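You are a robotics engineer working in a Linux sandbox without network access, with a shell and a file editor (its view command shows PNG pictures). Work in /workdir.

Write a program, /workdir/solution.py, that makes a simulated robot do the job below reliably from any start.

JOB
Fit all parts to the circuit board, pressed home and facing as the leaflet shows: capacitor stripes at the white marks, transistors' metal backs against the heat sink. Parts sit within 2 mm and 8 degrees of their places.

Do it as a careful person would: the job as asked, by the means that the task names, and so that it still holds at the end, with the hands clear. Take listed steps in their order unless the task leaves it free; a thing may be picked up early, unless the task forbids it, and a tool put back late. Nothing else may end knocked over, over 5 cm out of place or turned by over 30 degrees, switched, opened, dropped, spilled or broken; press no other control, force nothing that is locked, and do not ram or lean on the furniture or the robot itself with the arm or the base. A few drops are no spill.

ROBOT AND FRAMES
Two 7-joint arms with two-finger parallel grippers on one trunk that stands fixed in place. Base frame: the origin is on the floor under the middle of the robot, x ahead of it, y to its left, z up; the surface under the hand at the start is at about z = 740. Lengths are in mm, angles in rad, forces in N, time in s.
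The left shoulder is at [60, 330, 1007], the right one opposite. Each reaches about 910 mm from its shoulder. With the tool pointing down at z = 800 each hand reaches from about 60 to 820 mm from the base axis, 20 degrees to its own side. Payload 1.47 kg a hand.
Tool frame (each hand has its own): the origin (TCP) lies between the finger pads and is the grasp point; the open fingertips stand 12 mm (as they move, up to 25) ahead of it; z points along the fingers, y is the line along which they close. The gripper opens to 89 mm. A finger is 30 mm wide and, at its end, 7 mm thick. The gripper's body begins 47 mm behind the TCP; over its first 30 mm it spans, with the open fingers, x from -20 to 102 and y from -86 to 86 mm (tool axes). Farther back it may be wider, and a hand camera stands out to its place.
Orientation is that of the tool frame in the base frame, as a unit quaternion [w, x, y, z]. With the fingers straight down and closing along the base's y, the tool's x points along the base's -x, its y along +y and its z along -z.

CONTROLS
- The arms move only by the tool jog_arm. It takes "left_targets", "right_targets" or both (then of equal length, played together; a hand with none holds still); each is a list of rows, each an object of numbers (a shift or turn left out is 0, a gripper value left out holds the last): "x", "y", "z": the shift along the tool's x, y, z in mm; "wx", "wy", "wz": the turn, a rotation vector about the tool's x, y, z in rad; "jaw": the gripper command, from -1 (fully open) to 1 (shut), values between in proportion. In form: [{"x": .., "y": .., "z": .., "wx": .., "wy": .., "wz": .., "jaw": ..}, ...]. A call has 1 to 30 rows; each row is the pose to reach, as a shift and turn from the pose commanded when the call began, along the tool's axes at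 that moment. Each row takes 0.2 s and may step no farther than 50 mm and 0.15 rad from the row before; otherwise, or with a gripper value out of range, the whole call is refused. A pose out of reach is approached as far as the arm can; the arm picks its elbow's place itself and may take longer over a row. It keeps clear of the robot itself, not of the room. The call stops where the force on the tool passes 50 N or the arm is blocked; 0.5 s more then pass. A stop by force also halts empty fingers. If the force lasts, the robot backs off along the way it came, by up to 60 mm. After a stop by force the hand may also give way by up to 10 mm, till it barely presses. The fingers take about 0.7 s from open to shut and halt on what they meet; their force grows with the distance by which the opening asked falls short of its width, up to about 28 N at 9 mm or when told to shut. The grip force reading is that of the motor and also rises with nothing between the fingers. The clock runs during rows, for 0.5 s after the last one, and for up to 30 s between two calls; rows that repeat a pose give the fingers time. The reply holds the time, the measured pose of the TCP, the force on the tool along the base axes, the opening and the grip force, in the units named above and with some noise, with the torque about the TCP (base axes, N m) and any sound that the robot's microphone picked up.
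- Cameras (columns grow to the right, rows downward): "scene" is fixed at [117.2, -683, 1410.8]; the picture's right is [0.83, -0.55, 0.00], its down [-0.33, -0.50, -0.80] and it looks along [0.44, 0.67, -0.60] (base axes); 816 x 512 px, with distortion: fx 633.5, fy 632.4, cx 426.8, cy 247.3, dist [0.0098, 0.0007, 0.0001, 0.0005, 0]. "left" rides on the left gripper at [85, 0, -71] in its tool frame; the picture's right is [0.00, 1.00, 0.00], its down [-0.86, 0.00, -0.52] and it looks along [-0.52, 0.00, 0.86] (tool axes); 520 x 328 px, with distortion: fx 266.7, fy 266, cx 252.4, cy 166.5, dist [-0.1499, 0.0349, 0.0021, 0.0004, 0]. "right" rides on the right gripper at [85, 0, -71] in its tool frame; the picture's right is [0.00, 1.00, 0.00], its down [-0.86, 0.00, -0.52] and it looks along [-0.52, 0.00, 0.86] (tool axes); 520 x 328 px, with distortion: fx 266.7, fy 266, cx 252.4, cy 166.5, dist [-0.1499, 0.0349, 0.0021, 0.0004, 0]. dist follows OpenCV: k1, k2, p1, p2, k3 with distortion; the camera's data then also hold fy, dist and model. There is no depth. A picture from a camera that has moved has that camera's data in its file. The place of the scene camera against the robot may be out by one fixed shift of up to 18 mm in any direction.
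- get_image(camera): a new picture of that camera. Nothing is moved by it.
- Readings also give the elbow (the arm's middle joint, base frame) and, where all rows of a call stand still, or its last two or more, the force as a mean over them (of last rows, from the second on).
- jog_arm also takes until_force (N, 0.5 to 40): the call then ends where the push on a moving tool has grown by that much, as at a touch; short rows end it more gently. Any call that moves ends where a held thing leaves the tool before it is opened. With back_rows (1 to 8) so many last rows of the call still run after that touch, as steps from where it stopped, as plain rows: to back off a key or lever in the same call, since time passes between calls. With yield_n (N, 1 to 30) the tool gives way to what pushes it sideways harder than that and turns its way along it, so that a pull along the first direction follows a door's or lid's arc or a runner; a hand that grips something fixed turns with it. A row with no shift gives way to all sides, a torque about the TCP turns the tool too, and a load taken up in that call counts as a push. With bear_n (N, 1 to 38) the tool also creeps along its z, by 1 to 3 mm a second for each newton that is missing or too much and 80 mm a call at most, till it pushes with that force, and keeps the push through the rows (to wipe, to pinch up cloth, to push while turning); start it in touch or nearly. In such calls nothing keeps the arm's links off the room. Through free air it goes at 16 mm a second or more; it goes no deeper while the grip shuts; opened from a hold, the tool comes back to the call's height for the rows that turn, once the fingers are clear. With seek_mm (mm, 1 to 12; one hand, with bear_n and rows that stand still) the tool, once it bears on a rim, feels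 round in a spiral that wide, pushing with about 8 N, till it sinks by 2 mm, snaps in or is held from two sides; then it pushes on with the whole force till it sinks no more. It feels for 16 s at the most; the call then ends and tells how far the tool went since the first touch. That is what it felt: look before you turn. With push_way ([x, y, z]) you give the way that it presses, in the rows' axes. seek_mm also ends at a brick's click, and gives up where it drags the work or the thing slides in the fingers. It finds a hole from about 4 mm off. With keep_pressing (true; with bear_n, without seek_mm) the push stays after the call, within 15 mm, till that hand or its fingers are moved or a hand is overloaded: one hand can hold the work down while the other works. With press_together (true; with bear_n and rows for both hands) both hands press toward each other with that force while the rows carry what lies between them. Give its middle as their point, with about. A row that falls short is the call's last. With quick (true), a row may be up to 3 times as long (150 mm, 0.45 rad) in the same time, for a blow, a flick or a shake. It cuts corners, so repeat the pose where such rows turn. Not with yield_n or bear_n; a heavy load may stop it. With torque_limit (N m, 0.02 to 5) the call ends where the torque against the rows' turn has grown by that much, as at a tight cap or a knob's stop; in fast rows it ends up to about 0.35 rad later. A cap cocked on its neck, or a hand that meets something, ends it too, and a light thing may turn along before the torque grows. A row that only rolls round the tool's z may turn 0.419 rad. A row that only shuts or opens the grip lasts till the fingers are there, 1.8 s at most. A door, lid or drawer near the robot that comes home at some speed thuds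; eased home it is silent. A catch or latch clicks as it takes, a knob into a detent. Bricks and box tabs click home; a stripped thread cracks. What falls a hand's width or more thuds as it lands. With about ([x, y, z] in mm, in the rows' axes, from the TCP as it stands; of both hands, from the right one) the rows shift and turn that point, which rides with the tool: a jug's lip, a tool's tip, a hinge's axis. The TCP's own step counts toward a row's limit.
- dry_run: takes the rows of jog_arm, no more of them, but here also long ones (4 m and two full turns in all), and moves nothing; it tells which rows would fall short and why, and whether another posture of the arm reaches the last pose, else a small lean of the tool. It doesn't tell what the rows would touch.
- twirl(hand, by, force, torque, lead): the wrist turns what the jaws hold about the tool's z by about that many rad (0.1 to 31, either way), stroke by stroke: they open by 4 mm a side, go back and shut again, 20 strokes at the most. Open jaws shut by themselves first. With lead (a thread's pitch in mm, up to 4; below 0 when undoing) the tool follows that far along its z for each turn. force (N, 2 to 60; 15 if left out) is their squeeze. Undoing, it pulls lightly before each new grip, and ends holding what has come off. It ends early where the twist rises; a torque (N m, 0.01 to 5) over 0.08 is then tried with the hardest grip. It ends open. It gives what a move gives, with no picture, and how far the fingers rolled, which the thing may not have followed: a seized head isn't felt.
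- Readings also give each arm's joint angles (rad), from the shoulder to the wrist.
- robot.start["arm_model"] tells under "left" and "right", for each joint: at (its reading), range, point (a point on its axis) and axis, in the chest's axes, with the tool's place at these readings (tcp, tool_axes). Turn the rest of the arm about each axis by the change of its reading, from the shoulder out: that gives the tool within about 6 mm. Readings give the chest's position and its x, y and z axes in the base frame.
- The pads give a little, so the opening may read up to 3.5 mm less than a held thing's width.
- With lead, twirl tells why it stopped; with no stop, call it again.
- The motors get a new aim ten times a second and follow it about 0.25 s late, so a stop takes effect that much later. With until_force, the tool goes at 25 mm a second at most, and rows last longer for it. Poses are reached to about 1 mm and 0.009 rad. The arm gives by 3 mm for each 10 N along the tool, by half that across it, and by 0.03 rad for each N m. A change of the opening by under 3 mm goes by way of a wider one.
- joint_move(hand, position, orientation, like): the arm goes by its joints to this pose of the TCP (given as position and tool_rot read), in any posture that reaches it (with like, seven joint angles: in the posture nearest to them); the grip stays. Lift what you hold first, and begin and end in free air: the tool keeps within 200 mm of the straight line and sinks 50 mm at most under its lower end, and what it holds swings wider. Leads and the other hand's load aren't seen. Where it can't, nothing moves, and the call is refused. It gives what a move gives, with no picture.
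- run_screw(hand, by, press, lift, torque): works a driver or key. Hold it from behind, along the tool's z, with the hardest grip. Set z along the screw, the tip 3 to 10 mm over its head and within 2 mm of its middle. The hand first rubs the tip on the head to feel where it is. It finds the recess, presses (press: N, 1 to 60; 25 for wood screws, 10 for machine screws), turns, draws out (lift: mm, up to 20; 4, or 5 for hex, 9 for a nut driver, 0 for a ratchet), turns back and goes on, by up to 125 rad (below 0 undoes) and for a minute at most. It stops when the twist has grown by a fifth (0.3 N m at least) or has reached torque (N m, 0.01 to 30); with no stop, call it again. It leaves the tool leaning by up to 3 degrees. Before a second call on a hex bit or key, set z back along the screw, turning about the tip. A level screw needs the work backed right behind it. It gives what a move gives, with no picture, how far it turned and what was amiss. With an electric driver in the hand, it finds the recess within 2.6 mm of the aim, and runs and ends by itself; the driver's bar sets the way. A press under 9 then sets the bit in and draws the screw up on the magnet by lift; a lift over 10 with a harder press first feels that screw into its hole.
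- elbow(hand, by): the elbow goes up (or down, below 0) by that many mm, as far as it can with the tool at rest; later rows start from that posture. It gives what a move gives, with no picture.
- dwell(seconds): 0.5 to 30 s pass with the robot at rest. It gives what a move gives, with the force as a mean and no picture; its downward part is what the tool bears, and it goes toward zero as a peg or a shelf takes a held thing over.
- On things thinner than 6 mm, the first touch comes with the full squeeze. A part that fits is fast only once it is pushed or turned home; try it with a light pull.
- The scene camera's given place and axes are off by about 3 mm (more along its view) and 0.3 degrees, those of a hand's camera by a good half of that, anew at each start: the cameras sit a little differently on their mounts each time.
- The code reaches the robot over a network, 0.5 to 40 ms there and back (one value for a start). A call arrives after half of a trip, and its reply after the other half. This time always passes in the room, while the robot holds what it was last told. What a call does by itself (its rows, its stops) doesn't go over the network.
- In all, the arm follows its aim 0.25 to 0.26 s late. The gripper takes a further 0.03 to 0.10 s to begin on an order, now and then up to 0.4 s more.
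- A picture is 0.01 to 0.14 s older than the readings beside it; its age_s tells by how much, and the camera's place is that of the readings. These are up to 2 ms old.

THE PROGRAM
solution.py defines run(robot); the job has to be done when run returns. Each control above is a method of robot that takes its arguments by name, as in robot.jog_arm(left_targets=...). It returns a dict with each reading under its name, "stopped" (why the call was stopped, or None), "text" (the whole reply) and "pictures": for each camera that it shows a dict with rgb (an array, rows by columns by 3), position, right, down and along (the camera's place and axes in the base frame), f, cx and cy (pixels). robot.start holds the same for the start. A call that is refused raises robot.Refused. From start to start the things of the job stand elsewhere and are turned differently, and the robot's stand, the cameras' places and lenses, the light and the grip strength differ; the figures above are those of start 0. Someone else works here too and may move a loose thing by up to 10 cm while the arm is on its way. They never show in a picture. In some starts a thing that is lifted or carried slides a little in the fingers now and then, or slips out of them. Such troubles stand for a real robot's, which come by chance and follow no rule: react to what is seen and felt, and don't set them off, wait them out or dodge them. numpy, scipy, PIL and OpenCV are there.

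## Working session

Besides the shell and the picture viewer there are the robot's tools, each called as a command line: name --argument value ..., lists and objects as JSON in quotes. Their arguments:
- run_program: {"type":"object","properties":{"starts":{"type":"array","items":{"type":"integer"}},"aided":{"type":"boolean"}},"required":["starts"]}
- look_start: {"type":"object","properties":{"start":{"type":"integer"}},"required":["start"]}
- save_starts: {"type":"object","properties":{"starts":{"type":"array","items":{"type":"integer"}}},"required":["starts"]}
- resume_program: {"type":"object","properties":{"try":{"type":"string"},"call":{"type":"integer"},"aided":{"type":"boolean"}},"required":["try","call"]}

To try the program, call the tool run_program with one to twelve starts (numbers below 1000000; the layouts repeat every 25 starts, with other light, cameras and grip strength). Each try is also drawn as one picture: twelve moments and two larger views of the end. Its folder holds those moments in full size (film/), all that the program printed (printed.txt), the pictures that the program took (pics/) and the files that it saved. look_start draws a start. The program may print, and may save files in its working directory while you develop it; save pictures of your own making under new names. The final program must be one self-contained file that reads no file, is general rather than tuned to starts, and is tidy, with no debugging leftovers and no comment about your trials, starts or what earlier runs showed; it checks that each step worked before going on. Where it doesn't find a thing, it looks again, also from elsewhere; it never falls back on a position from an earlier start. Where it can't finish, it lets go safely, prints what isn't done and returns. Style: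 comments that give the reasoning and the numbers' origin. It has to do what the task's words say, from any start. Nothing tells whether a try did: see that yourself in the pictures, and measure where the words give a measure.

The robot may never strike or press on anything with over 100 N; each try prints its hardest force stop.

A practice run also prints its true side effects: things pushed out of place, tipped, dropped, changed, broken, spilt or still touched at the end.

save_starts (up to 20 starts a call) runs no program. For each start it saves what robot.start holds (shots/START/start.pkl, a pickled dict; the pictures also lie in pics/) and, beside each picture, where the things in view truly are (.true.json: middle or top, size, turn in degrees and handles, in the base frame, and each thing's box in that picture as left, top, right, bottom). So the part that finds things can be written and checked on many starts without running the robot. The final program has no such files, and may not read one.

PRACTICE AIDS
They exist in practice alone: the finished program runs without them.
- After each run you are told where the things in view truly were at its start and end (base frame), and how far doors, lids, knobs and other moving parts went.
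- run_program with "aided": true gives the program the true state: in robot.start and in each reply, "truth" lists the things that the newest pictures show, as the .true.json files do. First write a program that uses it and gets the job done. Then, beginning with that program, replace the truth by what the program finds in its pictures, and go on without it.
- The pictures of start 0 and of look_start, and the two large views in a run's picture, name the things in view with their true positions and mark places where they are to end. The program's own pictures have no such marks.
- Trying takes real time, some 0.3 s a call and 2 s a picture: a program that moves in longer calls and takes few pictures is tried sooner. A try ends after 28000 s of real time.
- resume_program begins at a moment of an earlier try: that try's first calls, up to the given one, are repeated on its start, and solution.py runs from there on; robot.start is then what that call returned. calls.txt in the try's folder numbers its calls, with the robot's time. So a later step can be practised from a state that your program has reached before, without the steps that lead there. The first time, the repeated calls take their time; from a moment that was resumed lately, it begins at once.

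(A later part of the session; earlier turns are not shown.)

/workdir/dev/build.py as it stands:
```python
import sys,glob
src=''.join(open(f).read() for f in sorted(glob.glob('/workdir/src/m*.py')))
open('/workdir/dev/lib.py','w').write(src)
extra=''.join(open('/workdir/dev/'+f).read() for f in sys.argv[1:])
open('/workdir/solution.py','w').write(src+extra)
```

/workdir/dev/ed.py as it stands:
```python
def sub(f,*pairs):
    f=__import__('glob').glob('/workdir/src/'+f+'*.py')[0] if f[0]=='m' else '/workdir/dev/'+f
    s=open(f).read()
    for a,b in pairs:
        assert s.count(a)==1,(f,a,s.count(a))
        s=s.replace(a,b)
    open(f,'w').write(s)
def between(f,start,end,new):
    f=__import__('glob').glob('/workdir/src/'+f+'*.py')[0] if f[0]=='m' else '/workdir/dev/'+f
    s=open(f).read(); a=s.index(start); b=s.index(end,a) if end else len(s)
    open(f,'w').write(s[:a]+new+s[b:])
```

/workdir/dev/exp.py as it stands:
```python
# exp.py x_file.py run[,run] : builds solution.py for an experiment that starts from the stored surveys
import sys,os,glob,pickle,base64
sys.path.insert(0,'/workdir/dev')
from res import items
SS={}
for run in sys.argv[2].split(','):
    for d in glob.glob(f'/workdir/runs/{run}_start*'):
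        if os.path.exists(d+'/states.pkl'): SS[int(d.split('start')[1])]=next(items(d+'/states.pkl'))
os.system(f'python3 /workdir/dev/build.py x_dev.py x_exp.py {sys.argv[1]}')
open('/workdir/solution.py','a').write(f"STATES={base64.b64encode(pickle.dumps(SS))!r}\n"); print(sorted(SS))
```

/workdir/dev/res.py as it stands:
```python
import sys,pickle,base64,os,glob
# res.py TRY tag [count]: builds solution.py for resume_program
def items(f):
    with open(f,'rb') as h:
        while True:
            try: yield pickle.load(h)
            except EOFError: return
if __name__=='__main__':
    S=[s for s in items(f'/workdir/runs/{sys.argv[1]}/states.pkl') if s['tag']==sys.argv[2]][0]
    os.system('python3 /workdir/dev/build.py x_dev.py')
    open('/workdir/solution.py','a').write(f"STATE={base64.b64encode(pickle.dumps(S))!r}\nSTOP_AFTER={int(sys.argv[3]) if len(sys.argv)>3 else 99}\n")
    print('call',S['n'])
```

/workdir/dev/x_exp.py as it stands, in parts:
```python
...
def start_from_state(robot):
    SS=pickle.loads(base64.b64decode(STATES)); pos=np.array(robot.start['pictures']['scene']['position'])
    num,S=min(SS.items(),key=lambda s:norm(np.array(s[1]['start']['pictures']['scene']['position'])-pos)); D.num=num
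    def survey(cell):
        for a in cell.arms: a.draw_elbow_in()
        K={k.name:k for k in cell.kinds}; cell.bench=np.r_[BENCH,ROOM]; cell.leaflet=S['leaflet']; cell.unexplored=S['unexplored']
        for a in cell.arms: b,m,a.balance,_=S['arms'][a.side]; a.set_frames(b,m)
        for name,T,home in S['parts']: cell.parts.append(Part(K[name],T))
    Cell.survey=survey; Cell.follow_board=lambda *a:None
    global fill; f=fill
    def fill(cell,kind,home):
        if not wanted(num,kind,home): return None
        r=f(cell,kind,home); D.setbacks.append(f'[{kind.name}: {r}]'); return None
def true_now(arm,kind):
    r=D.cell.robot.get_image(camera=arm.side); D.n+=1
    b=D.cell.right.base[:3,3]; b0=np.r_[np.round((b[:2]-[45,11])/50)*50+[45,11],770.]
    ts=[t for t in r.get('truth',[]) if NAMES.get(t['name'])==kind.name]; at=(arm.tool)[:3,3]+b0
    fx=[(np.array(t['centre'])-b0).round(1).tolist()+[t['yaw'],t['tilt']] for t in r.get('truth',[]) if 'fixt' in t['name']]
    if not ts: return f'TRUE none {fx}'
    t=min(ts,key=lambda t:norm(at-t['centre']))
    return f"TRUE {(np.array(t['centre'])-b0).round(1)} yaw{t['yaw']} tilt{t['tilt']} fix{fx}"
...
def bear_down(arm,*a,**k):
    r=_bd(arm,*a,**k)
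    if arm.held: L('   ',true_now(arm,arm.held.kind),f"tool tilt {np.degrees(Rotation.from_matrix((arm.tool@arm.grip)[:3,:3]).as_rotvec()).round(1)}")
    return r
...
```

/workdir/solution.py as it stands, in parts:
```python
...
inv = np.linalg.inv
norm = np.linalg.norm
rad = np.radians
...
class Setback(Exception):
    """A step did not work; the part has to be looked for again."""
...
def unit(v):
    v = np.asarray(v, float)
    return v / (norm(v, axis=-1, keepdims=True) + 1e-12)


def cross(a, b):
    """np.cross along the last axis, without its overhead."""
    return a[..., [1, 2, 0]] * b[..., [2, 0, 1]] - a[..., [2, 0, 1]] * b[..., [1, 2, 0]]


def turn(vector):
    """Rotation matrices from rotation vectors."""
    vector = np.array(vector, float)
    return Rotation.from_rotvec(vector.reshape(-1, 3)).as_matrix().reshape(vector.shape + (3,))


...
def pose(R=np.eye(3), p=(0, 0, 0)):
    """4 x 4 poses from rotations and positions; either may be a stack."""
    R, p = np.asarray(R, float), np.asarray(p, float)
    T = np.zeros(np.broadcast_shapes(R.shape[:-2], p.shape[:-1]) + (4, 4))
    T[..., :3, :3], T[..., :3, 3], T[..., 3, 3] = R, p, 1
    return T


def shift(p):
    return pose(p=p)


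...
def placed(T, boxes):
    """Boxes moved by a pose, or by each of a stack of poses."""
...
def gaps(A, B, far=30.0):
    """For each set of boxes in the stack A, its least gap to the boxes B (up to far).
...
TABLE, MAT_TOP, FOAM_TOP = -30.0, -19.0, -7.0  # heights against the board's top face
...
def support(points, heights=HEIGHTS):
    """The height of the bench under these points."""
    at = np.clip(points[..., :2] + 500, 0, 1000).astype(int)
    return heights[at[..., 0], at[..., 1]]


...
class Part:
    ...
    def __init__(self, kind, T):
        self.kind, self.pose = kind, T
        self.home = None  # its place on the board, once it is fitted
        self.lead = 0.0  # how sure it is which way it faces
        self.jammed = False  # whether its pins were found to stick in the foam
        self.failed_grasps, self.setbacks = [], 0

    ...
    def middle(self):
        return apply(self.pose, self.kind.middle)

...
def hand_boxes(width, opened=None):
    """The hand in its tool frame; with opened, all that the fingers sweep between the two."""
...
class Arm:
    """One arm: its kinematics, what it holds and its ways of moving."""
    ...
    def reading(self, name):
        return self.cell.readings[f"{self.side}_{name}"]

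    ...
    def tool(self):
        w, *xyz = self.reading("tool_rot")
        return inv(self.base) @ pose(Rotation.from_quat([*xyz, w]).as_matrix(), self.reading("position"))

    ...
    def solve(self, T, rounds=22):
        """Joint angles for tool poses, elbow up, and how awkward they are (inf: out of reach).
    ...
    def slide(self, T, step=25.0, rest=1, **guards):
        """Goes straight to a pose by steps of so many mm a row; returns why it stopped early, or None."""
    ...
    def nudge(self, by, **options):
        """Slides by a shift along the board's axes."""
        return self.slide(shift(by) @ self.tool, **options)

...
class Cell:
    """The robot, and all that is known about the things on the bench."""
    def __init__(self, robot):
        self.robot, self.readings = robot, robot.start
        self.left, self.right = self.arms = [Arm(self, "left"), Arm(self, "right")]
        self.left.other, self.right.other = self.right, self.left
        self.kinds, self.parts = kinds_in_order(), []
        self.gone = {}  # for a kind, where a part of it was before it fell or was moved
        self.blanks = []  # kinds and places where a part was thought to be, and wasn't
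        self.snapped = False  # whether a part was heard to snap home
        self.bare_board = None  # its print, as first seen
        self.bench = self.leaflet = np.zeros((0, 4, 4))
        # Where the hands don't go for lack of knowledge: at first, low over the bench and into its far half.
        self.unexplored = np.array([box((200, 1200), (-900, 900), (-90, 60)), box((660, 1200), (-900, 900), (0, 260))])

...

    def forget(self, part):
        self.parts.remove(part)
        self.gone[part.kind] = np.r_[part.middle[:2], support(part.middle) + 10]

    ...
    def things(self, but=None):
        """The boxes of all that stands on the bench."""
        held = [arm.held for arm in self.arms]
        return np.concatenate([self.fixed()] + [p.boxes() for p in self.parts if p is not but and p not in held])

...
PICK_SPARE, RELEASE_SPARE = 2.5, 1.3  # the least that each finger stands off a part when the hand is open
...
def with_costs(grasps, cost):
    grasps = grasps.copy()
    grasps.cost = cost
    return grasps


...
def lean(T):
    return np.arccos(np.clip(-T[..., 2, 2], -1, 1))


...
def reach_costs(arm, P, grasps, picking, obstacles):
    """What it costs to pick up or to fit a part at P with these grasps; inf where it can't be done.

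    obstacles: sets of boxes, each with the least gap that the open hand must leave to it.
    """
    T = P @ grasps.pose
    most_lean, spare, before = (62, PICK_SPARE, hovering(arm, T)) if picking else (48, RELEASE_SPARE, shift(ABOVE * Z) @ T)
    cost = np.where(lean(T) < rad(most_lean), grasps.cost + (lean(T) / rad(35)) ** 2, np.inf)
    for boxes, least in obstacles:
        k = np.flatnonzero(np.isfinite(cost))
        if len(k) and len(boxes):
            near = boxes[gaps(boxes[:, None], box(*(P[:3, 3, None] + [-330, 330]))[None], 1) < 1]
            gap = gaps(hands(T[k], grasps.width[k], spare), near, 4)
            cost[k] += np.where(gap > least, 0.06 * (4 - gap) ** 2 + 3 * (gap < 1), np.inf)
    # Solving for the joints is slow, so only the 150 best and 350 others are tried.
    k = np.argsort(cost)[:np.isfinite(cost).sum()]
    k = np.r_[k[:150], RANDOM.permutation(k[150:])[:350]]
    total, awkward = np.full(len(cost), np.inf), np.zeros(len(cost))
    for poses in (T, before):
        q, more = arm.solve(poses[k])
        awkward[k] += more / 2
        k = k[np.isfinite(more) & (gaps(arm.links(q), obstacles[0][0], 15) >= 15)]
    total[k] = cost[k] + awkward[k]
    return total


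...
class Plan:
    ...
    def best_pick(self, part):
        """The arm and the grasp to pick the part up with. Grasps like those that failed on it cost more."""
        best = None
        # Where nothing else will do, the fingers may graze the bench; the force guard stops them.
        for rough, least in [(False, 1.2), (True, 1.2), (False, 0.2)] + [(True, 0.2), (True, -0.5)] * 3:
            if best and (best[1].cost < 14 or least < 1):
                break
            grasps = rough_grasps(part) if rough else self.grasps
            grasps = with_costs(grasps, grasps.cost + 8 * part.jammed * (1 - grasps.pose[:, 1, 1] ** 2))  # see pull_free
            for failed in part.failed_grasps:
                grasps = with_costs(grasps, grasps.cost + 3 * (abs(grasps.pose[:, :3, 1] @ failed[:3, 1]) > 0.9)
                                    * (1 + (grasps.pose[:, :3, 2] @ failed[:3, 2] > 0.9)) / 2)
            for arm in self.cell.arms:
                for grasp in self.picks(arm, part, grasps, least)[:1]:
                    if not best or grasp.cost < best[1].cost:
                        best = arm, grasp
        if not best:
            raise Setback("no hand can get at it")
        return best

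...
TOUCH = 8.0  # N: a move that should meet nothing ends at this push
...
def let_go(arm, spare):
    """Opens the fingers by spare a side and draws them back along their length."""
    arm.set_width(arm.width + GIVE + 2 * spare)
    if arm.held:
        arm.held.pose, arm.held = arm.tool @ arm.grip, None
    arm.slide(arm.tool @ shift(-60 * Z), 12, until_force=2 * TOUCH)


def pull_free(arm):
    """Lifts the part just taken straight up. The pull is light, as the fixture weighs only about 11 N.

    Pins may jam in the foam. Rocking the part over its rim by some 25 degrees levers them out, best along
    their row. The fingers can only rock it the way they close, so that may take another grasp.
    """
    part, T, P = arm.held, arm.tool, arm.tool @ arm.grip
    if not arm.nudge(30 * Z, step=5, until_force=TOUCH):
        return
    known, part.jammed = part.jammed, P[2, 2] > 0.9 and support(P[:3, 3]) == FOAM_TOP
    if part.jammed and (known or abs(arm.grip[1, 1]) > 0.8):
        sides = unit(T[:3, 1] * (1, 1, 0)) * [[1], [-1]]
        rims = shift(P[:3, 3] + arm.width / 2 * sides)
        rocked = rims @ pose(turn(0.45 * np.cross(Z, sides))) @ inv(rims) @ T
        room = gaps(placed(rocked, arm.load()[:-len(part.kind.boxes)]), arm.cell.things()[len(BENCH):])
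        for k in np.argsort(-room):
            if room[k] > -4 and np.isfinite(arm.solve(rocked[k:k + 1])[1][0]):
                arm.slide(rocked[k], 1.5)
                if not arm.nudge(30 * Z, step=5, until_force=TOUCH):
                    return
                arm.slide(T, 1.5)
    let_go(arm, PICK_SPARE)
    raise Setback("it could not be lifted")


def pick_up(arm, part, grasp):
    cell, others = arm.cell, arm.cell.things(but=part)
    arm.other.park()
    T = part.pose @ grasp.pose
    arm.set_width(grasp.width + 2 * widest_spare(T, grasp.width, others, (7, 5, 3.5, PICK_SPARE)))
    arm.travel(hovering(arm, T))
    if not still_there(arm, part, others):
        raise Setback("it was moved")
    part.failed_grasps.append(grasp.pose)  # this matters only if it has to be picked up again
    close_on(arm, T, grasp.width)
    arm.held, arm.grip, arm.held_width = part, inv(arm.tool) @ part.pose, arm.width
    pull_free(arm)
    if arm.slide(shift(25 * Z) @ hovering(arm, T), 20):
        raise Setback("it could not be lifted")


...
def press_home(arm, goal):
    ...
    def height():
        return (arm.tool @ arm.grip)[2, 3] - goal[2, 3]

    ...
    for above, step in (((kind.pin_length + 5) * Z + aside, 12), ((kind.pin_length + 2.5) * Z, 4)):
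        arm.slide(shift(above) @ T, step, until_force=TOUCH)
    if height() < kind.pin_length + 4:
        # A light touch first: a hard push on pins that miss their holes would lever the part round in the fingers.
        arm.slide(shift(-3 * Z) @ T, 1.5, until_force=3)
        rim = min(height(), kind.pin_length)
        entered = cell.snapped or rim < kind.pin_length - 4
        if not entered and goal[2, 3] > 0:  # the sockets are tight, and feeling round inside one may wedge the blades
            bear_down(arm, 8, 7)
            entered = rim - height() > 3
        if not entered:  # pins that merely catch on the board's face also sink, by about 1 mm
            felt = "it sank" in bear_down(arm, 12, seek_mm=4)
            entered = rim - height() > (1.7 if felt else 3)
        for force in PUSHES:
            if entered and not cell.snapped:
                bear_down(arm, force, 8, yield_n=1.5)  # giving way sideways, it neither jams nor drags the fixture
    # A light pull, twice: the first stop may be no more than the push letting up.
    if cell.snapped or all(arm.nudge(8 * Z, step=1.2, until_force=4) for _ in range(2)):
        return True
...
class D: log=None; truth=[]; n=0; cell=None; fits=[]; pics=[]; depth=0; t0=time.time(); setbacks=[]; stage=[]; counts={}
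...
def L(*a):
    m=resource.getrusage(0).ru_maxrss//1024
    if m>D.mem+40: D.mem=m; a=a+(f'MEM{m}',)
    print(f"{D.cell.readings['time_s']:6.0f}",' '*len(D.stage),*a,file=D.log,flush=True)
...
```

```bash
cd /workdir; python3 dev/pr.py 022 relay yello orang logic | sed 's/b\([0-9]*\)([0-9]s /b\1(/g'| cut -c1-250
```

```text
== 022_start27
45 relay1 l2: F@16.6 b8(-2,4,7)@15.7[24.t2] seek12(12s 1,0,0)@11.3SNAPsank[19.t4] True [0.1 0.8 0.8] 4.5deg
134 yello1 r28: F@17.8 b8(-4,-2,8)@14.4[22.t2] b11(-1,0,9)@13.6[21.t2] b18(-2,0,16)@8.7SNAP[16.t2] True [-0.4 -0.5 -1.8] 1.7deg
285 orang1 r1: F@18.7 b8(-3,-3,9)@16.5[22.t3] seek12(12s 0,0,0)@12.1SNAPsank[18.t0] True [-1.7 -0.1 1.6] 0.7deg
376 logic1 l0: F@14.1 b8(-3,3,8)@12.9[23.t0] seek12(5s 1,0,0)@8.SNAPsank[18.t2] True [ 0.1 1 -0.5] 2.1deg
== 022_start3
46 relay1 r1: F@18.7 b8(-2,2,7)@16.9[24.t0] seek12(17s -1,2,5)@13.4[20.t3] b11(-2,0,11)@13.3[20.t3] b18(-1,0,16)@11.8SNAP[19.t3] True [-0.8 0.9 1.3] 3.4deg
176 yello1 l30: F@19.3 b8(0,0,8)@16.[22.t4] b11(-2,1,11)@14.3[21.t4] b18(0,1,17)@9.9SNAP[16.t2] True [-1.4 1.2 -0.6] 0.9deg
297 orang1 l1: F@18.2 b8(-3,2,8)@16.5[22.t1] seek12(14s 1,-1,0)@10.4SNAPsank[17.t3] True [-0.1 -0.8 -0.1] 1.5deg
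390 logic1 l0: F@14.1 b8(-3,2,8)@13.7[23.t1] seek12(5s 0,-1,2)@8.8SNAPsank[18.t3] True [ 1 -1 0.3] 2.4deg
== 022_start31
46 relay1 l4: F@18.8 b8(-1,3,8)@17.8[24.t3] seek12(17s -1,-4,6)@15.5[22.t2] b11(-1,-1,11)@15.5[22.t3] b18(0,1,18)@12.6SNAP[19.t2] True [0.4 0.2 2.1] 0.9deg
184 yello1 l14: F@19.9 b8(-2,3,6)@18.3[23.t2] seek12(16s 0,0,6)@11.8[18.t7] b11(1,0,10)@11.7[18.t7] b18(1,2,18)@10.3SNAP[17.t7] True [ 3.5 0.4 -0.2] 2.2deg
318 orang1 l1: False [-0.3 0 52.6] 0.2deg
347 orang1 l0: F@19. b8(-3,4,7)@17.2[22.t1] seek12(10s -1,0,1)@11.2SNAPsank[17.t3] True [0.1 0.3 0.7] 3.9deg
441 logic1 l1: F@17.7 b8(-4,3,8)@16.9[22.t4] seek12(5s 0,1,1)@12.5SNAPsank[18.t2] True [0.6 0.2 4 ] 1.9deg
== 022_start34
47 relay1 r14: F@18.5 b8(2,1,5)@16.[24.t1] seek12(17s 2,0,8)@11.8[20.t2] b11(0,-1,12)@11.6[20.t2] b18(0,-2,17)@9.6SNAP[18.t1] True [ 0.5 0 -0.9] 0.5deg
189 yello1 l0: F@21.7 b8(-1,0,8)@21.3[25.t1] seek12(6s 0,0,2)@12.4sank[16.t1] b11(0,0,10)@12.[16.t1] b18(0,0,18)@10.4[14.t1] b25(0,0,24)@10.3[14.t1] b32(-1,1,33)@10.1[14.t1] F@10.2 False [10.4 -3.2 51.4] 2.2deg
233 yello1 l1: F@18.5 b8(-2,2,7)@16.8[22.t3] seek12(12s -1,-1,0)@11.5SNAPsank[17.t4] True [ 0.7 -0 1 ] 2.2deg
367 orang1 l1: F@20.6 b8(-4,3,7)@17.5[22.t2] seek12(17s -4,1,9)@12.6[18.t3] b11(-2,0,10)@11.8SNAP[17.t3] True [ 0.5 -1.4 1.3] 1.7deg
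467 logic1 l1: F@16.2 b8(-2,1,8)@16.1[24.t1] seek12(5s -1,-1,1)@9.6SNAPsank[18.t2] True [-0.9 -0.5 1.1] 1.6deg
== 022_start36
== 022_start38
126 relay1 l0: F@18. b8(-5,3,8)@16.3[24.t1] seek12(17s -5,0,9)@13.[21.t2] b11(-1,-1,10)@12.9[20.t2] b18(-2,0,16)@10.8SNAP[18.t2] True [-0.2 -0 0.3] 1.1deg
261 yello1 r1: F@22.2 b8(-1,-2,8)@21.[21.t3] seek12(15s 0,1,0)@14.3SNAPsank[17.t4] True [0.7 1.5 3.8] 1.6deg
435 orang1 l0: F@19.9 b8(-4,1,8)@18.4[22.t1] seek12(16s 0,0,0)@12.1SNAPsank[17.t3] True [-0.8 0.1 1.6] 0.6deg
525 logic1 l0: F@15.2 b8(-3,3,7)@14.8[23.t1] seek12(4s -1,0,0)@9.7SNAPsank[18.t2] True [-0.3 -0.4 1.2] 1.7deg
== 022_start47
84 relay1 l44: F@19.7 b8(-2,1,9)@19.7[27.t0] seek12(14s 0,1,0)@13.1sank[22.t10] b11(-3,1,10)@13.6[23.t11] b18(-2,0,18)@13.6[23.t13] b25(-2,0,24)@13.5[23.t15] b32(0,-1,31)@10.6[23.t18] F@10.8 F@11.4 True [-3.4 1.2 0.9] 8.5deg
235 yello1 r0: F@16.6 b8(-3,-2,8)@14.7[22.t1] seek12(12s 1,1,1)@9.6sank[18.t3] b11(0,-2,11)@8.9SNAP[17.t3] True [-2 -1.1 -1.6] 1.2deg
363 orang1 l5: F@19.3 b8(0,0,6)@19.[25.t2] seek12(5s 0,0,0)@13.1sank[21.t4] b11(-1,2,11)@12.7[20.t4] b18(-2,2,17)@9.6[17.t4] b25(-1,1,22)@6.3[17.t4] b32(-2,-1,32)@-1.5SNAP[17.t4] True [ -0.3 -2.6 -12 ] 2.3deg
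495 logic1 l1: F@15.3 b8(-2,0,8)@14.9[24.t1] seek12(5s 0,0,2)@8.1sank[17.t0] b11(-1,1,11)@6.5[16.t1] b18(-2,1,18)@6.5[16.t2] b25(-1,0,24)@6.5[16.t2] b32(-1,1,31)@6.5[16.t3] F@6.9 False [ 9.6 0.4 52.5] 2.6deg
543 logic1 l0: F@16. b8(-2,2,8)@15.9[24.t1] seek12(8s 0,-1,1)@9.4SNAPsank[18.t2] True [-1.6 2 0.9] 1.6deg
== 022_start48
43 relay1 r1: F@19.5 b8(-3,-2,7)@16.2[24.t0] b11(-2,-1,10)@15.3[23.t0] b18(-2,-2,17)@10.6SNAP[18.t0] True [ 1.3 -1 0.1] 0.6deg
156 yello1 l29: F@21.3 b8(-1,0,7)@21.2[25.t0] seek12(17s 4,-8,6)@12.6[19.t4] b11(2,-3,10)@10.8SNAP[17.t2] True [ 2.1 -0 0.3] 0.6deg
296 orang1 l0: F@18.1 b8(-3,2,8)@16.7[22.t2] seek12(17s 1,-1,0)@10.4SNAPsank[17.t1] True [-0.5 -0.3 -0.1] 0.6deg
390 logic1 l0: F@14.8 b8(-4,2,8)@13.9[23.t1] seek12(4s 0,-1,0)@9.5SNAPsank[18.t2] True [-0.4 -0.7 1 ] 2.4deg
== 022_start49
== 022_start5
49 relay1 l1: F@19. b8(-2,3,7)@16.1[24.t1] seek12(11s 1,-1,0)@11.5sank[19.t4] b11(1,0,10)@11.5[19.t4] b18(0,1,17)@11.4[19.t5] b25(-1,0,24)@10.SNAP[19.t3] True [ 0 0.3 -0.5] 5.1deg
188 yello1 l5: F@21.4 b8(-3,5,8)@19.8[23.t2] seek12(15s 0,-1,0)@11.9SNAPsank[17.t2] True [-0.6 0.8 1.4] 3.6deg
313 orang1 l1: F@19.1 b8(-2,2,8)@16.4[23.t2] seek12(14s 0,0,1)@10.SNAPsank[17.t3] True [ 1.1 0.8 -0.5] 3.3deg
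409 logic1 l1: F@14.7 b8(-3,2,7)@13.7[23.t0] seek12(5s 1,-2,-1)@9.SNAPsank[18.t2] True [-0.6 1 0.5] 2.2deg
```

```bash
cd /workdir; cat > /tmp/e.py <<'E'
import sys; sys.path.insert(0,'/workdir/dev')
from ed import *
between('m8','def pull_free(arm):','def pick_up(','''def pull_free(arm):
    """Lifts the part just taken straight up. The pull is light, as the fixture weighs only about 11 N.

    Pins may jam in the foam. Rocking the part over its rim by 40 degrees, along their row, levers them out.
    The fingers can only rock it the way they close, so that may take another grasp.
    """
    cell, part, T, P = arm.cell, arm.held, arm.tool, arm.tool @ arm.grip
    if not arm.nudge(30 * Z, step=5, until_force=TOUCH):
        return
    if cell.jammed(part):
        sides = unit(T[:3, 1] * (1, 1, 0)) * [[1], [-1]]
        rims = shift(P[:3, 3] + (arm.width / 2 + 2) * sides)
        rocked = rims @ pose(turn(np.array([0.25, 0.5, 0.7])[:, None, None] * np.cross(Z, sides))) @ inv(rims) @ T
        room = gaps(placed(rocked[-1], hand_boxes(arm.width)), cell.things()[5:])
        for goal in rocked[:, np.argmax(room - 100 * np.isinf(arm.solve(rocked[-1])[1]))]:
            if gaps(placed(goal[None], hand_boxes(arm.width)), cell.things()[5:])[0] > -4:
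                arm.slide(goal, 1)
        if not arm.nudge(30 * Z, step=5, until_force=TOUCH):
            return
    elif P[2, 2] > 0.8 and support(P[:3, 3]) == FOAM_TOP:
        cell.jams.append(part.middle)
    let_go(arm, PICK_SPARE)
    raise Setback("it could not be lifted")


''')
sub('m2',("        self.jammed = False  # whether its pins were found to stick in the foam\n",""))
sub('m6',("        self.snapped = False  #","        self.jams = []  # places where a part stuck in the foam\n        self.snapped = False  #"),
("    def forget(self, part):","""    def jammed(self, part):
        return part.pose[2, 2] > 0.8 and any(norm(part.middle - at) < 15 for at in self.jams)

    def forget(self, part):"""))
sub('m7',("            grasps = with_costs(grasps, grasps.cost + 8 * part.jammed * (1 - grasps.pose[:, 1, 1] ** 2))  # see pull_free\n",
"""            if self.cell.jammed(part):  # to lever it out, a deep grasp along its row of pins matters most
                grasps = with_costs(grasps, 8 * (grasps.cost + 2 - 2 * grasps.pose[:, 1, 1] ** 2))
"""),
("""    cost = np.where(lean(T) < rad(most_lean), grasps.cost + (lean(T) / rad(35)) ** 2, np.inf)
""","""    slant = lean(T) / rad(35)  # pressed by a hand that leans more than this, parts tip over in their holes
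    cost = np.where(lean(T) < rad(most_lean), grasps.cost + slant ** 2 + (0 if picking else slant ** 6), np.inf)
"""))
sub('m8',("""            bear_down(arm, 8, 7)
            entered = rim - height() > 3
""","""            socket_try(arm)
            entered = cell.snapped or rim - height() > 2.5
"""))
sub('x_exp.py',("; D.num=num\n","; known=norm(np.array(S['start']['pictures']['scene']['position'])-pos)<0.01; D.num=num=num if known else -1\n"),
("    Cell.survey=survey; Cell.follow_board=lambda *a:None\n","    if known: Cell.survey=survey; Cell.follow_board=lambda *a:None\n"))
E
python3 /tmp/e.py; cat > dev/x_e3.py <<'E'
def wanted(num,kind,home):
    if num in (36,49,-1): return kind.name=='capacitor' and home is kind.homes[0]
    return kind.name in('relay','yellow fuse','orange fuse','logic card')
LIMIT=700; REAL=1500
def socket_try(arm):
    if D.num in (3,5,27): bear_down(arm,10,12,yield_n=1.5)
    else: bear_down(arm,12,seek_mm=1.5)
_kp=Cell.known_part
def kp(self,kind,least):
    if kind.name=='capacitor':
        for p in self.parts:
            if p.kind is kind and p.middle[0]>110: p.setbacks=50
    return _kp(self,kind,least)
Cell.known_part=kp
_sl=Arm.slide
def sl(arm,*a,**k):
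    r=_sl(arm,*a,**k)
    if D.stage[-1:]==['pull_free'] and arm.held and arm.held.kind.name=='capacitor': L('rock lean',round(np.degrees(lean(arm.tool))),arm.tool[:3,2],'F',arm.reading('force'),'M',arm.reading('moment'),'w',arm.width,true_now(arm,arm.held.kind))
    return r
Arm.slide=sl
E
python3 dev/exp.py x_e3.py 021; python3 -c "import ast;ast.parse(open('solution.py').read())"; grep -n "def turn" -A8 src/m0*.py
```

```text
[3, 5, 27, 31, 34, 36, 38, 47, 48, 49]
50:def turn(vector):
51-    """Rotation matrices from rotation vectors."""
52-    vector = np.array(vector, float)
53-    return Rotation.from_rotvec(vector.reshape(-1, 3)).as_matrix().reshape(vector.shape + (3,))
54-
55-
56-def angle(R):
57-    """By how much rotation matrices (or poses) turn."""
58-    return np.arccos(np.clip((R[..., 0, 0] + R[..., 1, 1] + R[..., 2, 2] - 1) / 2, -1, 1))
```

run_program --starts '[3,5,27,31,34,48,36,49,61,74]' --aided true

```text
start 3: the program ran to its end; ended at 462 s after 255 calls; force stops 0; side effects: none; picture: runs/023_start3/film.png
truly, at the start (base frame, mm): power transistor middle [590.0, 286.0, 771.0], turned -90.0 degrees; power transistor middle [590.0, 238.0, 771.0], turned -90.0 degrees; power transistor middle [590.0, 190.0, 771.0], turned 90.0 degrees; power transistor middle [590.0, 142.0, 771.0], turned -90.0 degrees; heat sink middle [729.0, 232.0, 761.0], turned -99.0 degrees; capacitor middle [776.0, -221.0, 753.0], turned 79.0 degrees; capacitor middle [742.0, -322.0, 757.0], turned 109.0 degrees; capacitor middle [673.0, -435.0, 753.0], turned -65.0 degrees; choke coil middle [430.0, -68.0, 759.0], turned 135.0 degrees; relay middle [453.0, -339.0, 768.0], turned 48.0 degrees; screw terminal middle [547.0, 335.0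, 747.0], turned -169.0 degrees; screw terminal middle [655.0, 101.0, 758.0], turned -7.0 degrees; logic card middle [524.0, 146.0, 772.0], turned -90.0 degrees; orange blade fuse middle [530.0, -424.0, 744.0], turned 57.0 degrees; yellow blade fuse middle [745.0, -415.0, 744.0], turned 36.0 degrees; controller job board middle [560.0, -39.0, 751.0], turned -90.0 degrees
truly, at the end (base frame, mm): power transistor middle [590.0, 286.0, 771.0], turned -90.0 degrees; power transistor middle [590.0, 238.0, 771.0], turned -90.0 degrees; power transistor middle [590.0, 190.0, 771.0], turned 90.0 degrees; power transistor middle [590.0, 142.0, 771.0], turned -90.0 degrees; heat sink middle [729.0, 232.0, 761.0], turned -99.0 degrees; capacitor middle [776.0, -221.0, 753.0], turned 79.0 degrees; capacitor middle [742.0, -322.0, 757.0], turned 109.0 degrees; capacitor middle [673.0, -435.0, 753.0], turned -65.0 degrees; choke coil middle [430.0, -68.0, 759.0], turned 135.0 degrees; relay middle [593.0, -121.0, 788.0], turned -90.0 degrees; screw terminal middle [547.0, 335.0, 747.0], turned -169.0 degrees; screw terminal middle [655.0, 101.0, 758.0], turned -7.0 degrees; logic card middle [544.0, -37.0, 788.0], turned -90.0 degrees; orange blade fuse middle [545.0, -83.0, 786.0], turned -90.0 degrees; yellow blade fuse middle [545.0, -122.0, 786.0], turned 90.0 degrees
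sim 462 real 320 cpu 9 MB 175 calls 255 insp 6 | [relay: None] | [yellow fuse: None] | [orange fuse: None] | [logic card: None]

start 5: the program ran to its end; ended at 513 s after 307 calls; force stops 0; side effects: none; picture: runs/023_start5/film.png
truly, at the start (base frame, mm): power transistor middle [540.0, 286.0, 771.0], turned -90.0 degrees; power transistor middle [540.0, 238.0, 771.0], turned -90.0 degrees; power transistor middle [540.0, 190.0, 771.0], turned 90.0 degrees; power transistor middle [540.0, 142.0, 771.0], turned -90.0 degrees; heat sink middle [610.0, 211.0, 778.0], turned -90.0 degrees; capacitor middle [605.0, -229.0, 776.0], turned -90.0 degrees; capacitor middle [708.0, -284.0, 759.0], turned 95.0 degrees; capacitor middle [583.0, -423.0, 752.0], turned -174.0 degrees; choke coil middle [389.0, -61.0, 759.0], turned -145.0 degrees; relay middle [413.0, -186.0, 768.0], turned 170.0 degrees; screw terminal middle [352.0, 44.0, 758.0], turned 90.0 degrees; screw terminal middle [508.0, 342.0, 747.0], turned -98.0 degrees; logic card middle [474.0, 146.0, 772.0], turned -90.0 degrees; orange blade fuse middle [401.0, -386.0, 755.0], turned 30.0 degrees; yellow blade fuse middle [542.0, -437.0, 744.0], turned -94.0 degrees; circuit board fixture middle [545.0, -39.0, 766.0], turned -90.0 degrees
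truly, at the end (base frame, mm): capacitor middle [605.0, -229.0, 776.0], turned -90.0 degrees; capacitor middle [708.0, -284.0, 759.0], turned 95.0 degrees; capacitor middle [583.0, -423.0, 752.0], turned -174.0 degrees; choke coil middle [390.0, -62.0, 759.0], turned -145.0 degrees; relay middle [543.0, -121.0, 788.0], turned -90.0 degrees; screw terminal middle [352.0, 44.0, 758.0], turned 90.0 degrees; screw terminal middle [508.0, 342.0, 747.0], turned -98.0 degrees; logic card middle [494.0, -37.0, 788.0], turned -90.0 degrees; orange blade fuse middle [495.0, -83.0, 786.0], turned -90.0 degrees; yellow blade fuse middle [495.0, -122.0, 786.0], turned 90.0 degrees
sim 513 real 371 cpu 10 MB 182 calls 307 insp 8 | [relay: None] | [yellow fuse: None] | [orange fuse: None] | [logic card: None]

start 27: the program ran to its end; ended at 440 s after 254 calls; force stops 0; side effects: none; picture: runs/023_start27/film.png
truly, at the start (base frame, mm): power transistor middle [590.0, 386.0, 771.0], turned -90.0 degrees; power transistor middle [590.0, 338.0, 771.0], turned -90.0 degrees; power transistor middle [590.0, 290.0, 771.0], turned 90.0 degrees; power transistor middle [590.0, 242.0, 771.0], turned -90.0 degrees; heat sink middle [749.0, 348.0, 751.0], turned 92.0 degrees; capacitor middle [775.0, -46.0, 752.0], turned -88.0 degrees; capacitor middle [743.0, -209.0, 757.0], turned -35.0 degrees; capacitor middle [745.0, -239.0, 759.0], turned -6.0 degrees; choke coil middle [467.0, -111.0, 764.0], turned -98.0 degrees; relay middle [452.0, 1.0, 768.0], turned 81.0 degrees; screw terminal middle [705.0, 452.0, 747.0], turned -132.0 degrees; screw terminal middle [463.0, 146.0, 758.0], turned 31.0 degrees; logic card middle [524.0, 246.0, 772.0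], turned -90.0 degrees; orange blade fuse middle [707.0, -138.0, 755.0], turned 101.0 degrees; yellow blade fuse middle [618.0, -322.0, 744.0], turned -31.0 degrees; circuit board fixture middle [595.0, 61.0, 766.0], turned -90.0 degrees
truly, at the end (base frame, mm): power transistor middle [590.0, 386.0, 771.0], turned -90.0 degrees; power transistor middle [590.0, 338.0, 771.0], turned -90.0 degrees; power transistor middle [590.0, 290.0, 771.0], turned 90.0 degrees; power transistor middle [590.0, 242.0, 771.0], turned -90.0 degrees; heat sink middle [749.0, 348.0, 751.0], turned 92.0 degrees; capacitor middle [775.0, -46.0, 752.0], turned -88.0 degrees; capacitor middle [743.0, -209.0, 757.0], turned -35.0 degrees; capacitor middle [745.0, -239.0, 759.0], turned -6.0 degrees; choke coil middle [467.0, -111.0, 764.0], turned -97.0 degrees; relay middle [593.0, -21.0, 788.0], turned -90.0 degrees; screw terminal middle [705.0, 452.0, 747.0], turned -132.0 degrees; screw terminal middle [463.0, 146.0, 758.0], turned 31.0 degrees; logic card middle [545.0, 63.0, 788.0], turned -90.0 degrees; orange blade fuse middle [545.0, 17.0, 786.0], turned 90.0 degrees; yellow blade fuse middle [545.0, -22.0, 786.0], turned 90.0 degrees
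sim 440 real 299 cpu 9 MB 176 calls 254 insp 6 | [relay: None] | [yellow fuse: None] | [orange fuse: None] | [logic card: None]

start 31: the program ran to its end; ended at 534 s after 293 calls; force stops 0; side effects: none; picture: runs/023_start31/film.png
truly, at the start (base frame, mm): power transistor middle [440.0, 286.0, 771.0], turned -90.0 degrees; power transistor middle [440.0, 238.0, 771.0], turned -90.0 degrees; power transistor middle [440.0, 190.0, 771.0], turned 90.0 degrees; power transistor middle [440.0, 142.0, 771.0], turned -90.0 degrees; heat sink middle [510.0, 211.0, 778.0], turned -90.0 degrees; capacitor middle [597.0, -211.0, 759.0], turned -122.0 degrees; capacitor middle [625.0, -323.0, 753.0], turned 135.0 degrees; capacitor middle [574.0, -462.0, 753.0], turned 100.0 degrees; choke coil middle [665.0, -179.0, 753.0], turned -36.0 degrees; relay middle [282.0, -148.0, 768.0], turned -88.0 degrees; screw terminal middle [287.0, 351.0, 747.0], turned 160.0 degrees; screw terminal middle [597.0, 231.0, 750.0], turned 69.0 degrees; logic card middle [374.0, 146.0, 772.0], turned -90.0 degrees; orange blade fuse middle [485.0, -437.0, 744.0], turned 92.0 degrees; yellow blade fuse middle [572.0, -273.0, 755.0], turned 19.0 degrees; circuit board fixture middle [445.0, -39.0, 766.0], turned -90.0 degrees
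truly, at the end (base frame, mm): heat sink middle [510.0, 211.0, 778.0], turned -90.0 degrees; capacitor middle [597.0, -211.0, 759.0], turned -122.0 degrees; capacitor middle [625.0, -323.0, 753.0], turned 135.0 degrees; capacitor middle [574.0, -462.0, 753.0], turned 100.0 degrees; choke coil middle [665.0, -179.0, 753.0], turned -36.0 degrees; relay middle [443.0, -121.0, 788.0], turned -90.0 degrees; screw terminal middle [597.0, 231.0, 749.0], turned 69.0 degrees; logic card middle [395.0, -37.0, 788.0], turned -90.0 degrees; orange blade fuse middle [395.0, -84.0, 786.0], turned 90.0 degrees; yellow blade fuse middle [395.0, -122.0, 786.0], turned -90.0 degrees; circuit board fixture middle [445.0, -39.0, 766.0], turned -90.0 degrees
sim 534 real 368 cpu 11 MB 176 calls 293 insp 7 | [relay: None] | [yellow fuse: None] | [orange fuse: None] | [logic card: None]

start 34: the program ran to its end; ended at 557 s after 292 calls; force stops 0; side effects: none; picture: runs/023_start34/film.png
truly, at the start (base frame, mm): power transistor middle [490.0, 336.0, 771.0], turned -90.0 degrees; power transistor middle [490.0, 288.0, 771.0], turned -90.0 degrees; power transistor middle [490.0, 240.0, 771.0], turned 90.0 degrees; power transistor middle [490.0, 192.0, 771.0], turned -90.0 degrees; heat sink middle [560.0, 261.0, 778.0], turned -90.0 degrees; capacitor middle [655.0, -196.0, 753.0], turned -166.0 degrees; capacitor middle [618.0, -267.0, 764.0], turned -175.0 degrees; capacitor middle [516.0, -374.0, 753.0], turned -130.0 degrees; choke coil middle [396.0, -58.0, 759.0], turned -150.0 degrees; relay middle [348.0, -274.0, 768.0], turned -79.0 degrees; screw terminal middle [346.0, 347.0, 763.0], turned -90.0 degrees; screw terminal middle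 [393.0, 70.0, 758.0], turned -161.0 degrees; logic card middle [424.0, 196.0, 772.0], turned -90.0 degrees; orange blade fuse middle [471.0, -374.0, 744.0], turned 137.0 degrees; yellow blade fuse middle [325.0, 21.0, 755.0], turned -139.0 degrees; circuit board fixture middle [495.0, 11.0, 766.0], turned -90.0 degrees
truly, at the end (base frame, mm): power transistor middle [490.0, 336.0, 771.0], turned -90.0 degrees; power transistor middle [490.0, 288.0, 771.0], turned -90.0 degrees; power transistor middle [490.0, 240.0, 771.0], turned 90.0 degrees; power transistor middle [490.0, 192.0, 771.0], turned -90.0 degrees; heat sink middle [560.0, 261.0, 778.0], turned -90.0 degrees; capacitor middle [655.0, -196.0, 753.0], turned -166.0 degrees; capacitor middle [618.0, -267.0, 764.0], turned -175.0 degrees; capacitor middle [516.0, -374.0, 753.0], turned -130.0 degrees; choke coil middle [396.0, -58.0, 759.0], turned -150.0 degrees; relay middle [493.0, -71.0, 788.0], turned -90.0 degrees; screw terminal middle [346.0, 347.0, 763.0], turned -90.0 degrees; screw terminal middle [394.0, 70.0, 758.0], turned -161.0 degrees; logic card middle [445.0, 13.0, 788.0], turned -90.0 degrees; orange blade fuse middle [445.0, -33.0, 786.0], turned 90.0 degrees; yellow blade fuse middle [445.0, -72.0, 786.0], turned -90.0 degrees
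sim 557 real 396 cpu 11 MB 213 calls 292 insp 7 | [relay: None] | [yellow fuse: None] | [orange fuse: None] | [logic card: None]

start 48: the program ran to its end; ended at 481 s after 264 calls; force stops 0; side effects: none; picture: runs/023_start48/film.png
truly, at the start (base frame, mm): power transistor middle [640.0, 286.0, 771.0], turned -90.0 degrees; power transistor middle [640.0, 238.0, 771.0], turned -90.0 degrees; power transistor middle [640.0, 190.0, 771.0], turned 90.0 degrees; power transistor middle [640.0, 142.0, 771.0], turned -90.0 degrees; heat sink middle [797.0, 234.0, 757.0], turned 96.0 degrees; capacitor middle [813.0, -282.0, 752.0], turned -93.0 degrees; capacitor middle [812.0, -319.0, 752.0], turned 110.0 degrees; capacitor middle [747.0, -454.0, 753.0], turned 9.0 degrees; choke coil middle [518.0, -13.0, 759.0], turned -107.0 degrees; relay middle [517.0, -125.0, 768.0], turned -78.0 degrees; screw terminal middle [557.0, 374.0, 747.0], turned -41.0 degrees; screw terminal middle [691.0, 352.0, 747.0], turned 129.0 degrees; logic card middle [574.0, 146.0, 772.0], turned -90.0 degrees; orange blade fuse middle [462.0, -297.0, 755.0], turned 17.0 degrees; yellow blade fuse middle [757.0, -383.0, 755.0], turned -154.0 degrees; controller job board middle [610.0, -39.0, 751.0], turned -90.0 degrees
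truly, at the end (base frame, mm): power transistor middle [640.0, 286.0, 771.0], turned -90.0 degrees; power transistor middle [640.0, 238.0, 771.0], turned -90.0 degrees; power transistor middle [640.0, 190.0, 771.0], turned 90.0 degrees; power transistor middle [640.0, 142.0, 771.0], turned -90.0 degrees; heat sink middle [798.0, 234.0, 757.0], turned 96.0 degrees; capacitor middle [813.0, -282.0, 752.0], turned -93.0 degrees; capacitor middle [812.0, -319.0, 752.0], turned 110.0 degrees; capacitor middle [747.0, -454.0, 753.0], turned 9.0 degrees; choke coil middle [518.0, -13.0, 759.0], turned -107.0 degrees; relay middle [643.0, -121.0, 788.0], turned -91.0 degrees; screw terminal middle [557.0, 374.0, 747.0], turned -41.0 degrees; screw terminal middle [691.0, 352.0, 747.0], turned 129.0 degrees; logic card middle [595.0, -37.0, 788.0], turned -90.0 degrees; orange blade fuse middle [595.0, -83.0, 786.0], turned 90.0 degrees; yellow blade fuse middle [595.0, -122.0, 786.0], turned 90.0 degrees
sim 481 real 320 cpu 10 MB 175 calls 264 insp 7 | [relay: None] | [yellow fuse: None] | [orange fuse: None] | [logic card: None]

start 36: the program ran to its end; ended at 151 s after 95 calls; force stops 0; side effects: none; picture: runs/023_start36/film.png
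truly, at the start (base frame, mm): power transistor middle [490.0, 336.0, 771.0], turned -90.0 degrees; power transistor middle [490.0, 288.0, 771.0], turned -90.0 degrees; power transistor middle [490.0, 240.0, 771.0], turned 90.0 degrees; power transistor middle [490.0, 192.0, 771.0], turned -90.0 degrees; heat sink middle [642.0, 222.0, 758.0], turned 80.0 degrees; capacitor middle [550.0, -203.0, 776.0], turned -78.0 degrees; capacitor middle [638.0, -290.0, 760.0], turned -21.0 degrees; capacitor middle [656.0, -336.0, 759.0], turned 65.0 degrees; choke coil middle [361.0, -273.0, 759.0], turned 144.0 degrees; relay middle [676.0, -287.0, 754.0], turned -136.0 degrees; screw terminal middle [336.0, 64.0, 758.0], turned -111.0 degrees; screw terminal middle [356.0, 342.0, 758.0], turned 83.0 degrees; logic card middle [424.0, 196.0, 772.0], turned -90.0 degrees; orange blade fuse middle [612.0, -167.0, 755.0], turned -100.0 degrees; yellow blade fuse middle [357.0, -115.0, 755.0], turned 145.0 degrees; circuit board fixture middle [495.0, 11.0, 766.0], turned -90.0 degrees
truly, at the end (base frame, mm): power transistor middle [490.0, 336.0, 771.0], turned -90.0 degrees; power transistor middle [490.0, 288.0, 771.0], turned -90.0 degrees; power transistor middle [490.0, 240.0, 771.0], turned 90.0 degrees; power transistor middle [490.0, 192.0, 771.0], turned -90.0 degrees; heat sink middle [642.0, 222.0, 758.0], turned 80.0 degrees; capacitor middle [493.0, 91.0, 783.0], turned -90.0 degrees; capacitor middle [639.0, -290.0, 760.0], turned -22.0 degrees; capacitor middle [656.0, -336.0, 759.0], turned 65.0 degrees; choke coil middle [361.0, -274.0, 759.0], turned 144.0 degrees; relay middle [676.0, -287.0, 754.0], turned 173.0 degrees; screw terminal middle [336.0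, 64.0, 758.0], turned -111.0 degrees; screw terminal middle [356.0, 342.0, 758.0], turned 83.0 degrees; logic card middle [424.0, 196.0, 772.0], turned -90.0 degrees; orange blade fuse middle [612.0, -167.0, 755.0], turned -100.0 degrees; yellow blade fuse middle [357.0, -115.0, 755.0], turned 145.0 degrees
sim 151 real 100 cpu 6 MB 216 calls 95 insp 1 | capacitor1@32 pull_free: it could not be lifted | capacitor1@68 pull_free: it could not be lifted | [capacitor: None]

start 49: the program ran to its end; ended at 334 s after 210 calls; force stops 0; side effects: none; picture: runs/023_start49/film.png
truly, at the start (base frame, mm): power transistor middle [440.0, 386.0, 771.0], turned -90.0 degrees; power transistor middle [440.0, 338.0, 771.0], turned -90.0 degrees; power transistor middle [440.0, 290.0, 771.0], turned 90.0 degrees; power transistor middle [440.0, 242.0, 771.0], turned -90.0 degrees; heat sink middle [510.0, 311.0, 778.0], turned -90.0 degrees; capacitor middle [504.0, -105.0, 777.0], turned 90.0 degrees; capacitor middle [603.0, -237.0, 752.0], turned 153.0 degrees; capacitor middle [625.0, -262.0, 752.0], turned -83.0 degrees; choke coil middle [632.0, -2.0, 756.0], turned 27.0 degrees; relay middle [283.0, -358.0, 754.0], turned -70.0 degrees; screw terminal middle [313.0, 318.0, 761.0], turned -74.0 degrees; screw terminal middle [296.0, 277.0, 758.0], turned 23.0 degrees; logic card middle [374.0, 246.0, 772.0], turned -90.0 degrees; orange blade fuse middle [588.0, -167.0, 751.0], turned 11.0 degrees; yellow blade fuse middle [307.0, 111.0, 755.0], turned 41.0 degrees; circuit board fixture middle [445.0, 61.0, 766.0], turned -90.0 degrees
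truly, at the end (base frame, mm): power transistor middle [440.0, 386.0, 771.0], turned -90.0 degrees; power transistor middle [440.0, 338.0, 771.0], turned -90.0 degrees; power transistor middle [440.0, 290.0, 771.0], turned 90.0 degrees; power transistor middle [440.0, 242.0, 771.0], turned -90.0 degrees; heat sink middle [510.0, 311.0, 778.0], turned -90.0 degrees; capacitor middle [443.0, 141.0, 783.0], turned -90.0 degrees; capacitor middle [603.0, -237.0, 752.0], turned 153.0 degrees; capacitor middle [625.0, -262.0, 752.0], turned -83.0 degrees; choke coil middle [632.0, -2.0, 756.0], turned 27.0 degrees; relay middle [283.0, -358.0, 754.0], turned -70.0 degrees; screw terminal middle [313.0, 318.0, 761.0], turned -74.0 degrees; screw terminal middle [296.0, 277.0, 758.0], turned 23.0 degrees; logic card middle [374.0, 246.0, 772.0], turned -90.0 degrees; orange blade fuse middle [588.0, -167.0, 751.0], turned 10.0 degrees; yellow blade fuse middle [307.0, 111.0, 755.0], turned 41.0 degrees; controller job board middle [410.0, 61.0, 751.0], turned -90.0 degrees
sim 334 real 208 cpu 11 MB 225 calls 210 insp 5 | capacitor1@35 pull_free: it could not be lifted | capacitor1@74 pull_free: it could not be lifted | capacitor1@126 press_home: it slipped out of the fingers | capacitor1@213 inspect: it slipped out of the fingers | [capacitor: None]

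start 61: the program ran to its end; ended at 317 s after 211 calls; force stops 0; side effects: none; picture: runs/023_start61/film.png
truly, at the start (base frame, mm): power transistor middle [490.0, 336.0, 771.0], turned -90.0 degrees; power transistor middle [490.0, 288.0, 771.0], turned -90.0 degrees; power transistor middle [490.0, 240.0, 771.0], turned 90.0 degrees; power transistor middle [490.0, 192.0, 771.0], turned -90.0 degrees; heat sink middle [642.0, 222.0, 758.0], turned 80.0 degrees; capacitor middle [550.0, -203.0, 776.0], turned -78.0 degrees; capacitor middle [638.0, -290.0, 760.0], turned -21.0 degrees; capacitor middle [656.0, -336.0, 759.0], turned 65.0 degrees; choke coil middle [361.0, -273.0, 759.0], turned 144.0 degrees; relay middle [676.0, -287.0, 754.0], turned -136.0 degrees; screw terminal middle [336.0, 64.0, 758.0], turned -111.0 degrees; screw terminal middle [356.0, 342.0, 758.0], turned 83.0 degrees; logic card middle [424.0, 196.0, 772.0], turned -90.0 degrees; orange blade fuse middle [612.0, -167.0, 755.0], turned -100.0 degrees; yellow blade fuse middle [357.0, -115.0, 755.0], turned 145.0 degrees; circuit board fixture middle [495.0, 11.0, 766.0], turned -90.0 degrees
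truly, at the end (base frame, mm): power transistor middle [490.0, 336.0, 771.0], turned -90.0 degrees; power transistor middle [490.0, 288.0, 771.0], turned -90.0 degrees; power transistor middle [490.0, 240.0, 771.0], turned 90.0 degrees; power transistor middle [489.0, 192.0, 771.0], turned -90.0 degrees; heat sink middle [642.0, 221.0, 758.0], turned 81.0 degrees; capacitor middle [492.0, 91.0, 783.0], turned -90.0 degrees; capacitor middle [640.0, -294.0, 759.0], turned -27.0 degrees; capacitor middle [656.0, -336.0, 759.0], turned 65.0 degrees; choke coil middle [360.0, -273.0, 759.0], turned 144.0 degrees; relay middle [677.0, -287.0, 754.0], turned -153.0 degrees; screw terminal middle [335.0, 64.0, 758.0], turned -111.0 degrees; screw terminal middle [356.0, 342.0, 758.0], turned 83.0 degrees; logic card middle [423.0, 196.0, 772.0], turned -90.0 degrees; yellow blade fuse middle [356.0, -115.0, 755.0], turned 145.0 degrees
sim 317 real 241 cpu 30 MB 289 calls 211 insp 1 | capacitor1@119 pull_free: it could not be lifted | capacitor1@147 pull_free: it slipped out of the fingers | capacitor1@193 pull_free: it could not be lifted | capacitor1@230 pull_free: it could not be lifted | [capacitor: None]

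start 74: the program ran to its end; ended at 399 s after 259 calls; force stops 0; side effects: none; picture: runs/023_start74/film.png
truly, at the start (base frame, mm): power transistor middle [440.0, 386.0, 771.0], turned -90.0 degrees; power transistor middle [440.0, 338.0, 771.0], turned -90.0 degrees; power transistor middle [440.0, 290.0, 771.0], turned 90.0 degrees; power transistor middle [440.0, 242.0, 771.0], turned -90.0 degrees; heat sink middle [510.0, 311.0, 778.0], turned -90.0 degrees; capacitor middle [504.0, -105.0, 777.0], turned 90.0 degrees; capacitor middle [603.0, -237.0, 752.0], turned 153.0 degrees; capacitor middle [625.0, -262.0, 752.0], turned -83.0 degrees; choke coil middle [632.0, -2.0, 756.0], turned 27.0 degrees; relay middle [283.0, -358.0, 754.0], turned -70.0 degrees; screw terminal middle [313.0, 318.0, 761.0], turned -74.0 degrees; screw terminal middle [296.0, 277.0, 758.0], turned 23.0 degrees; logic card middle [374.0, 246.0, 772.0], turned -90.0 degrees; orange blade fuse middle [588.0, -167.0, 751.0], turned 11.0 degrees; yellow blade fuse middle [307.0, 111.0, 755.0], turned 41.0 degrees; circuit board fixture middle [445.0, 61.0, 766.0], turned -90.0 degrees
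truly, at the end (base frame, mm): power transistor middle [439.0, 388.0, 771.0], turned -90.0 degrees; power transistor middle [439.0, 340.0, 771.0], turned -90.0 degrees; power transistor middle [439.0, 292.0, 771.0], turned 90.0 degrees; power transistor middle [439.0, 244.0, 771.0], turned -90.0 degrees; heat sink middle [509.0, 313.0, 778.0], turned -90.0 degrees; capacitor middle [442.0, 143.0, 783.0], turned -90.0 degrees; capacitor middle [603.0, -237.0, 752.0], turned 153.0 degrees; choke coil middle [632.0, -2.0, 756.0], turned 27.0 degrees; relay middle [283.0, -358.0, 754.0], turned -70.0 degrees; screw terminal middle [312.0, 320.0, 761.0], turned -74.0 degrees; screw terminal middle [295.0, 279.0, 758.0], turned 23.0 degrees; logic card middle [373.0, 248.0, 772.0], turned -90.0 degrees; orange blade fuse middle [588.0, -166.0, 751.0], turned 8.0 degrees; yellow blade fuse middle [306.0, 113.0, 755.0], turned 41.0 degrees; controller job board middle [409.0, 63.0, 751.0], turned -90.0 degrees; circuit board fixture middle [444.0, 63.0, 766.0], turned -90.0 degrees
sim 399 real 246 cpu 24 MB 292 calls 259 insp 1 | capacitor1@120 pull_free: it could not be lifted | capacitor1@160 pull_free: it could not be lifted | capacitor1@160 look_at: no free way for the arm | capacitor1@191 pull_free: it could not be lifted | capacitor1@219 pull_free: it could not be lifted | capacitor1@256 pull_free: it could not be lifted | capacitor1@282 pull_free: it could not be lifted | capacitor1@312 pull_free: it could not be lifted | BOARD@396[-1.5  2. ] | [capacitor: None]
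```

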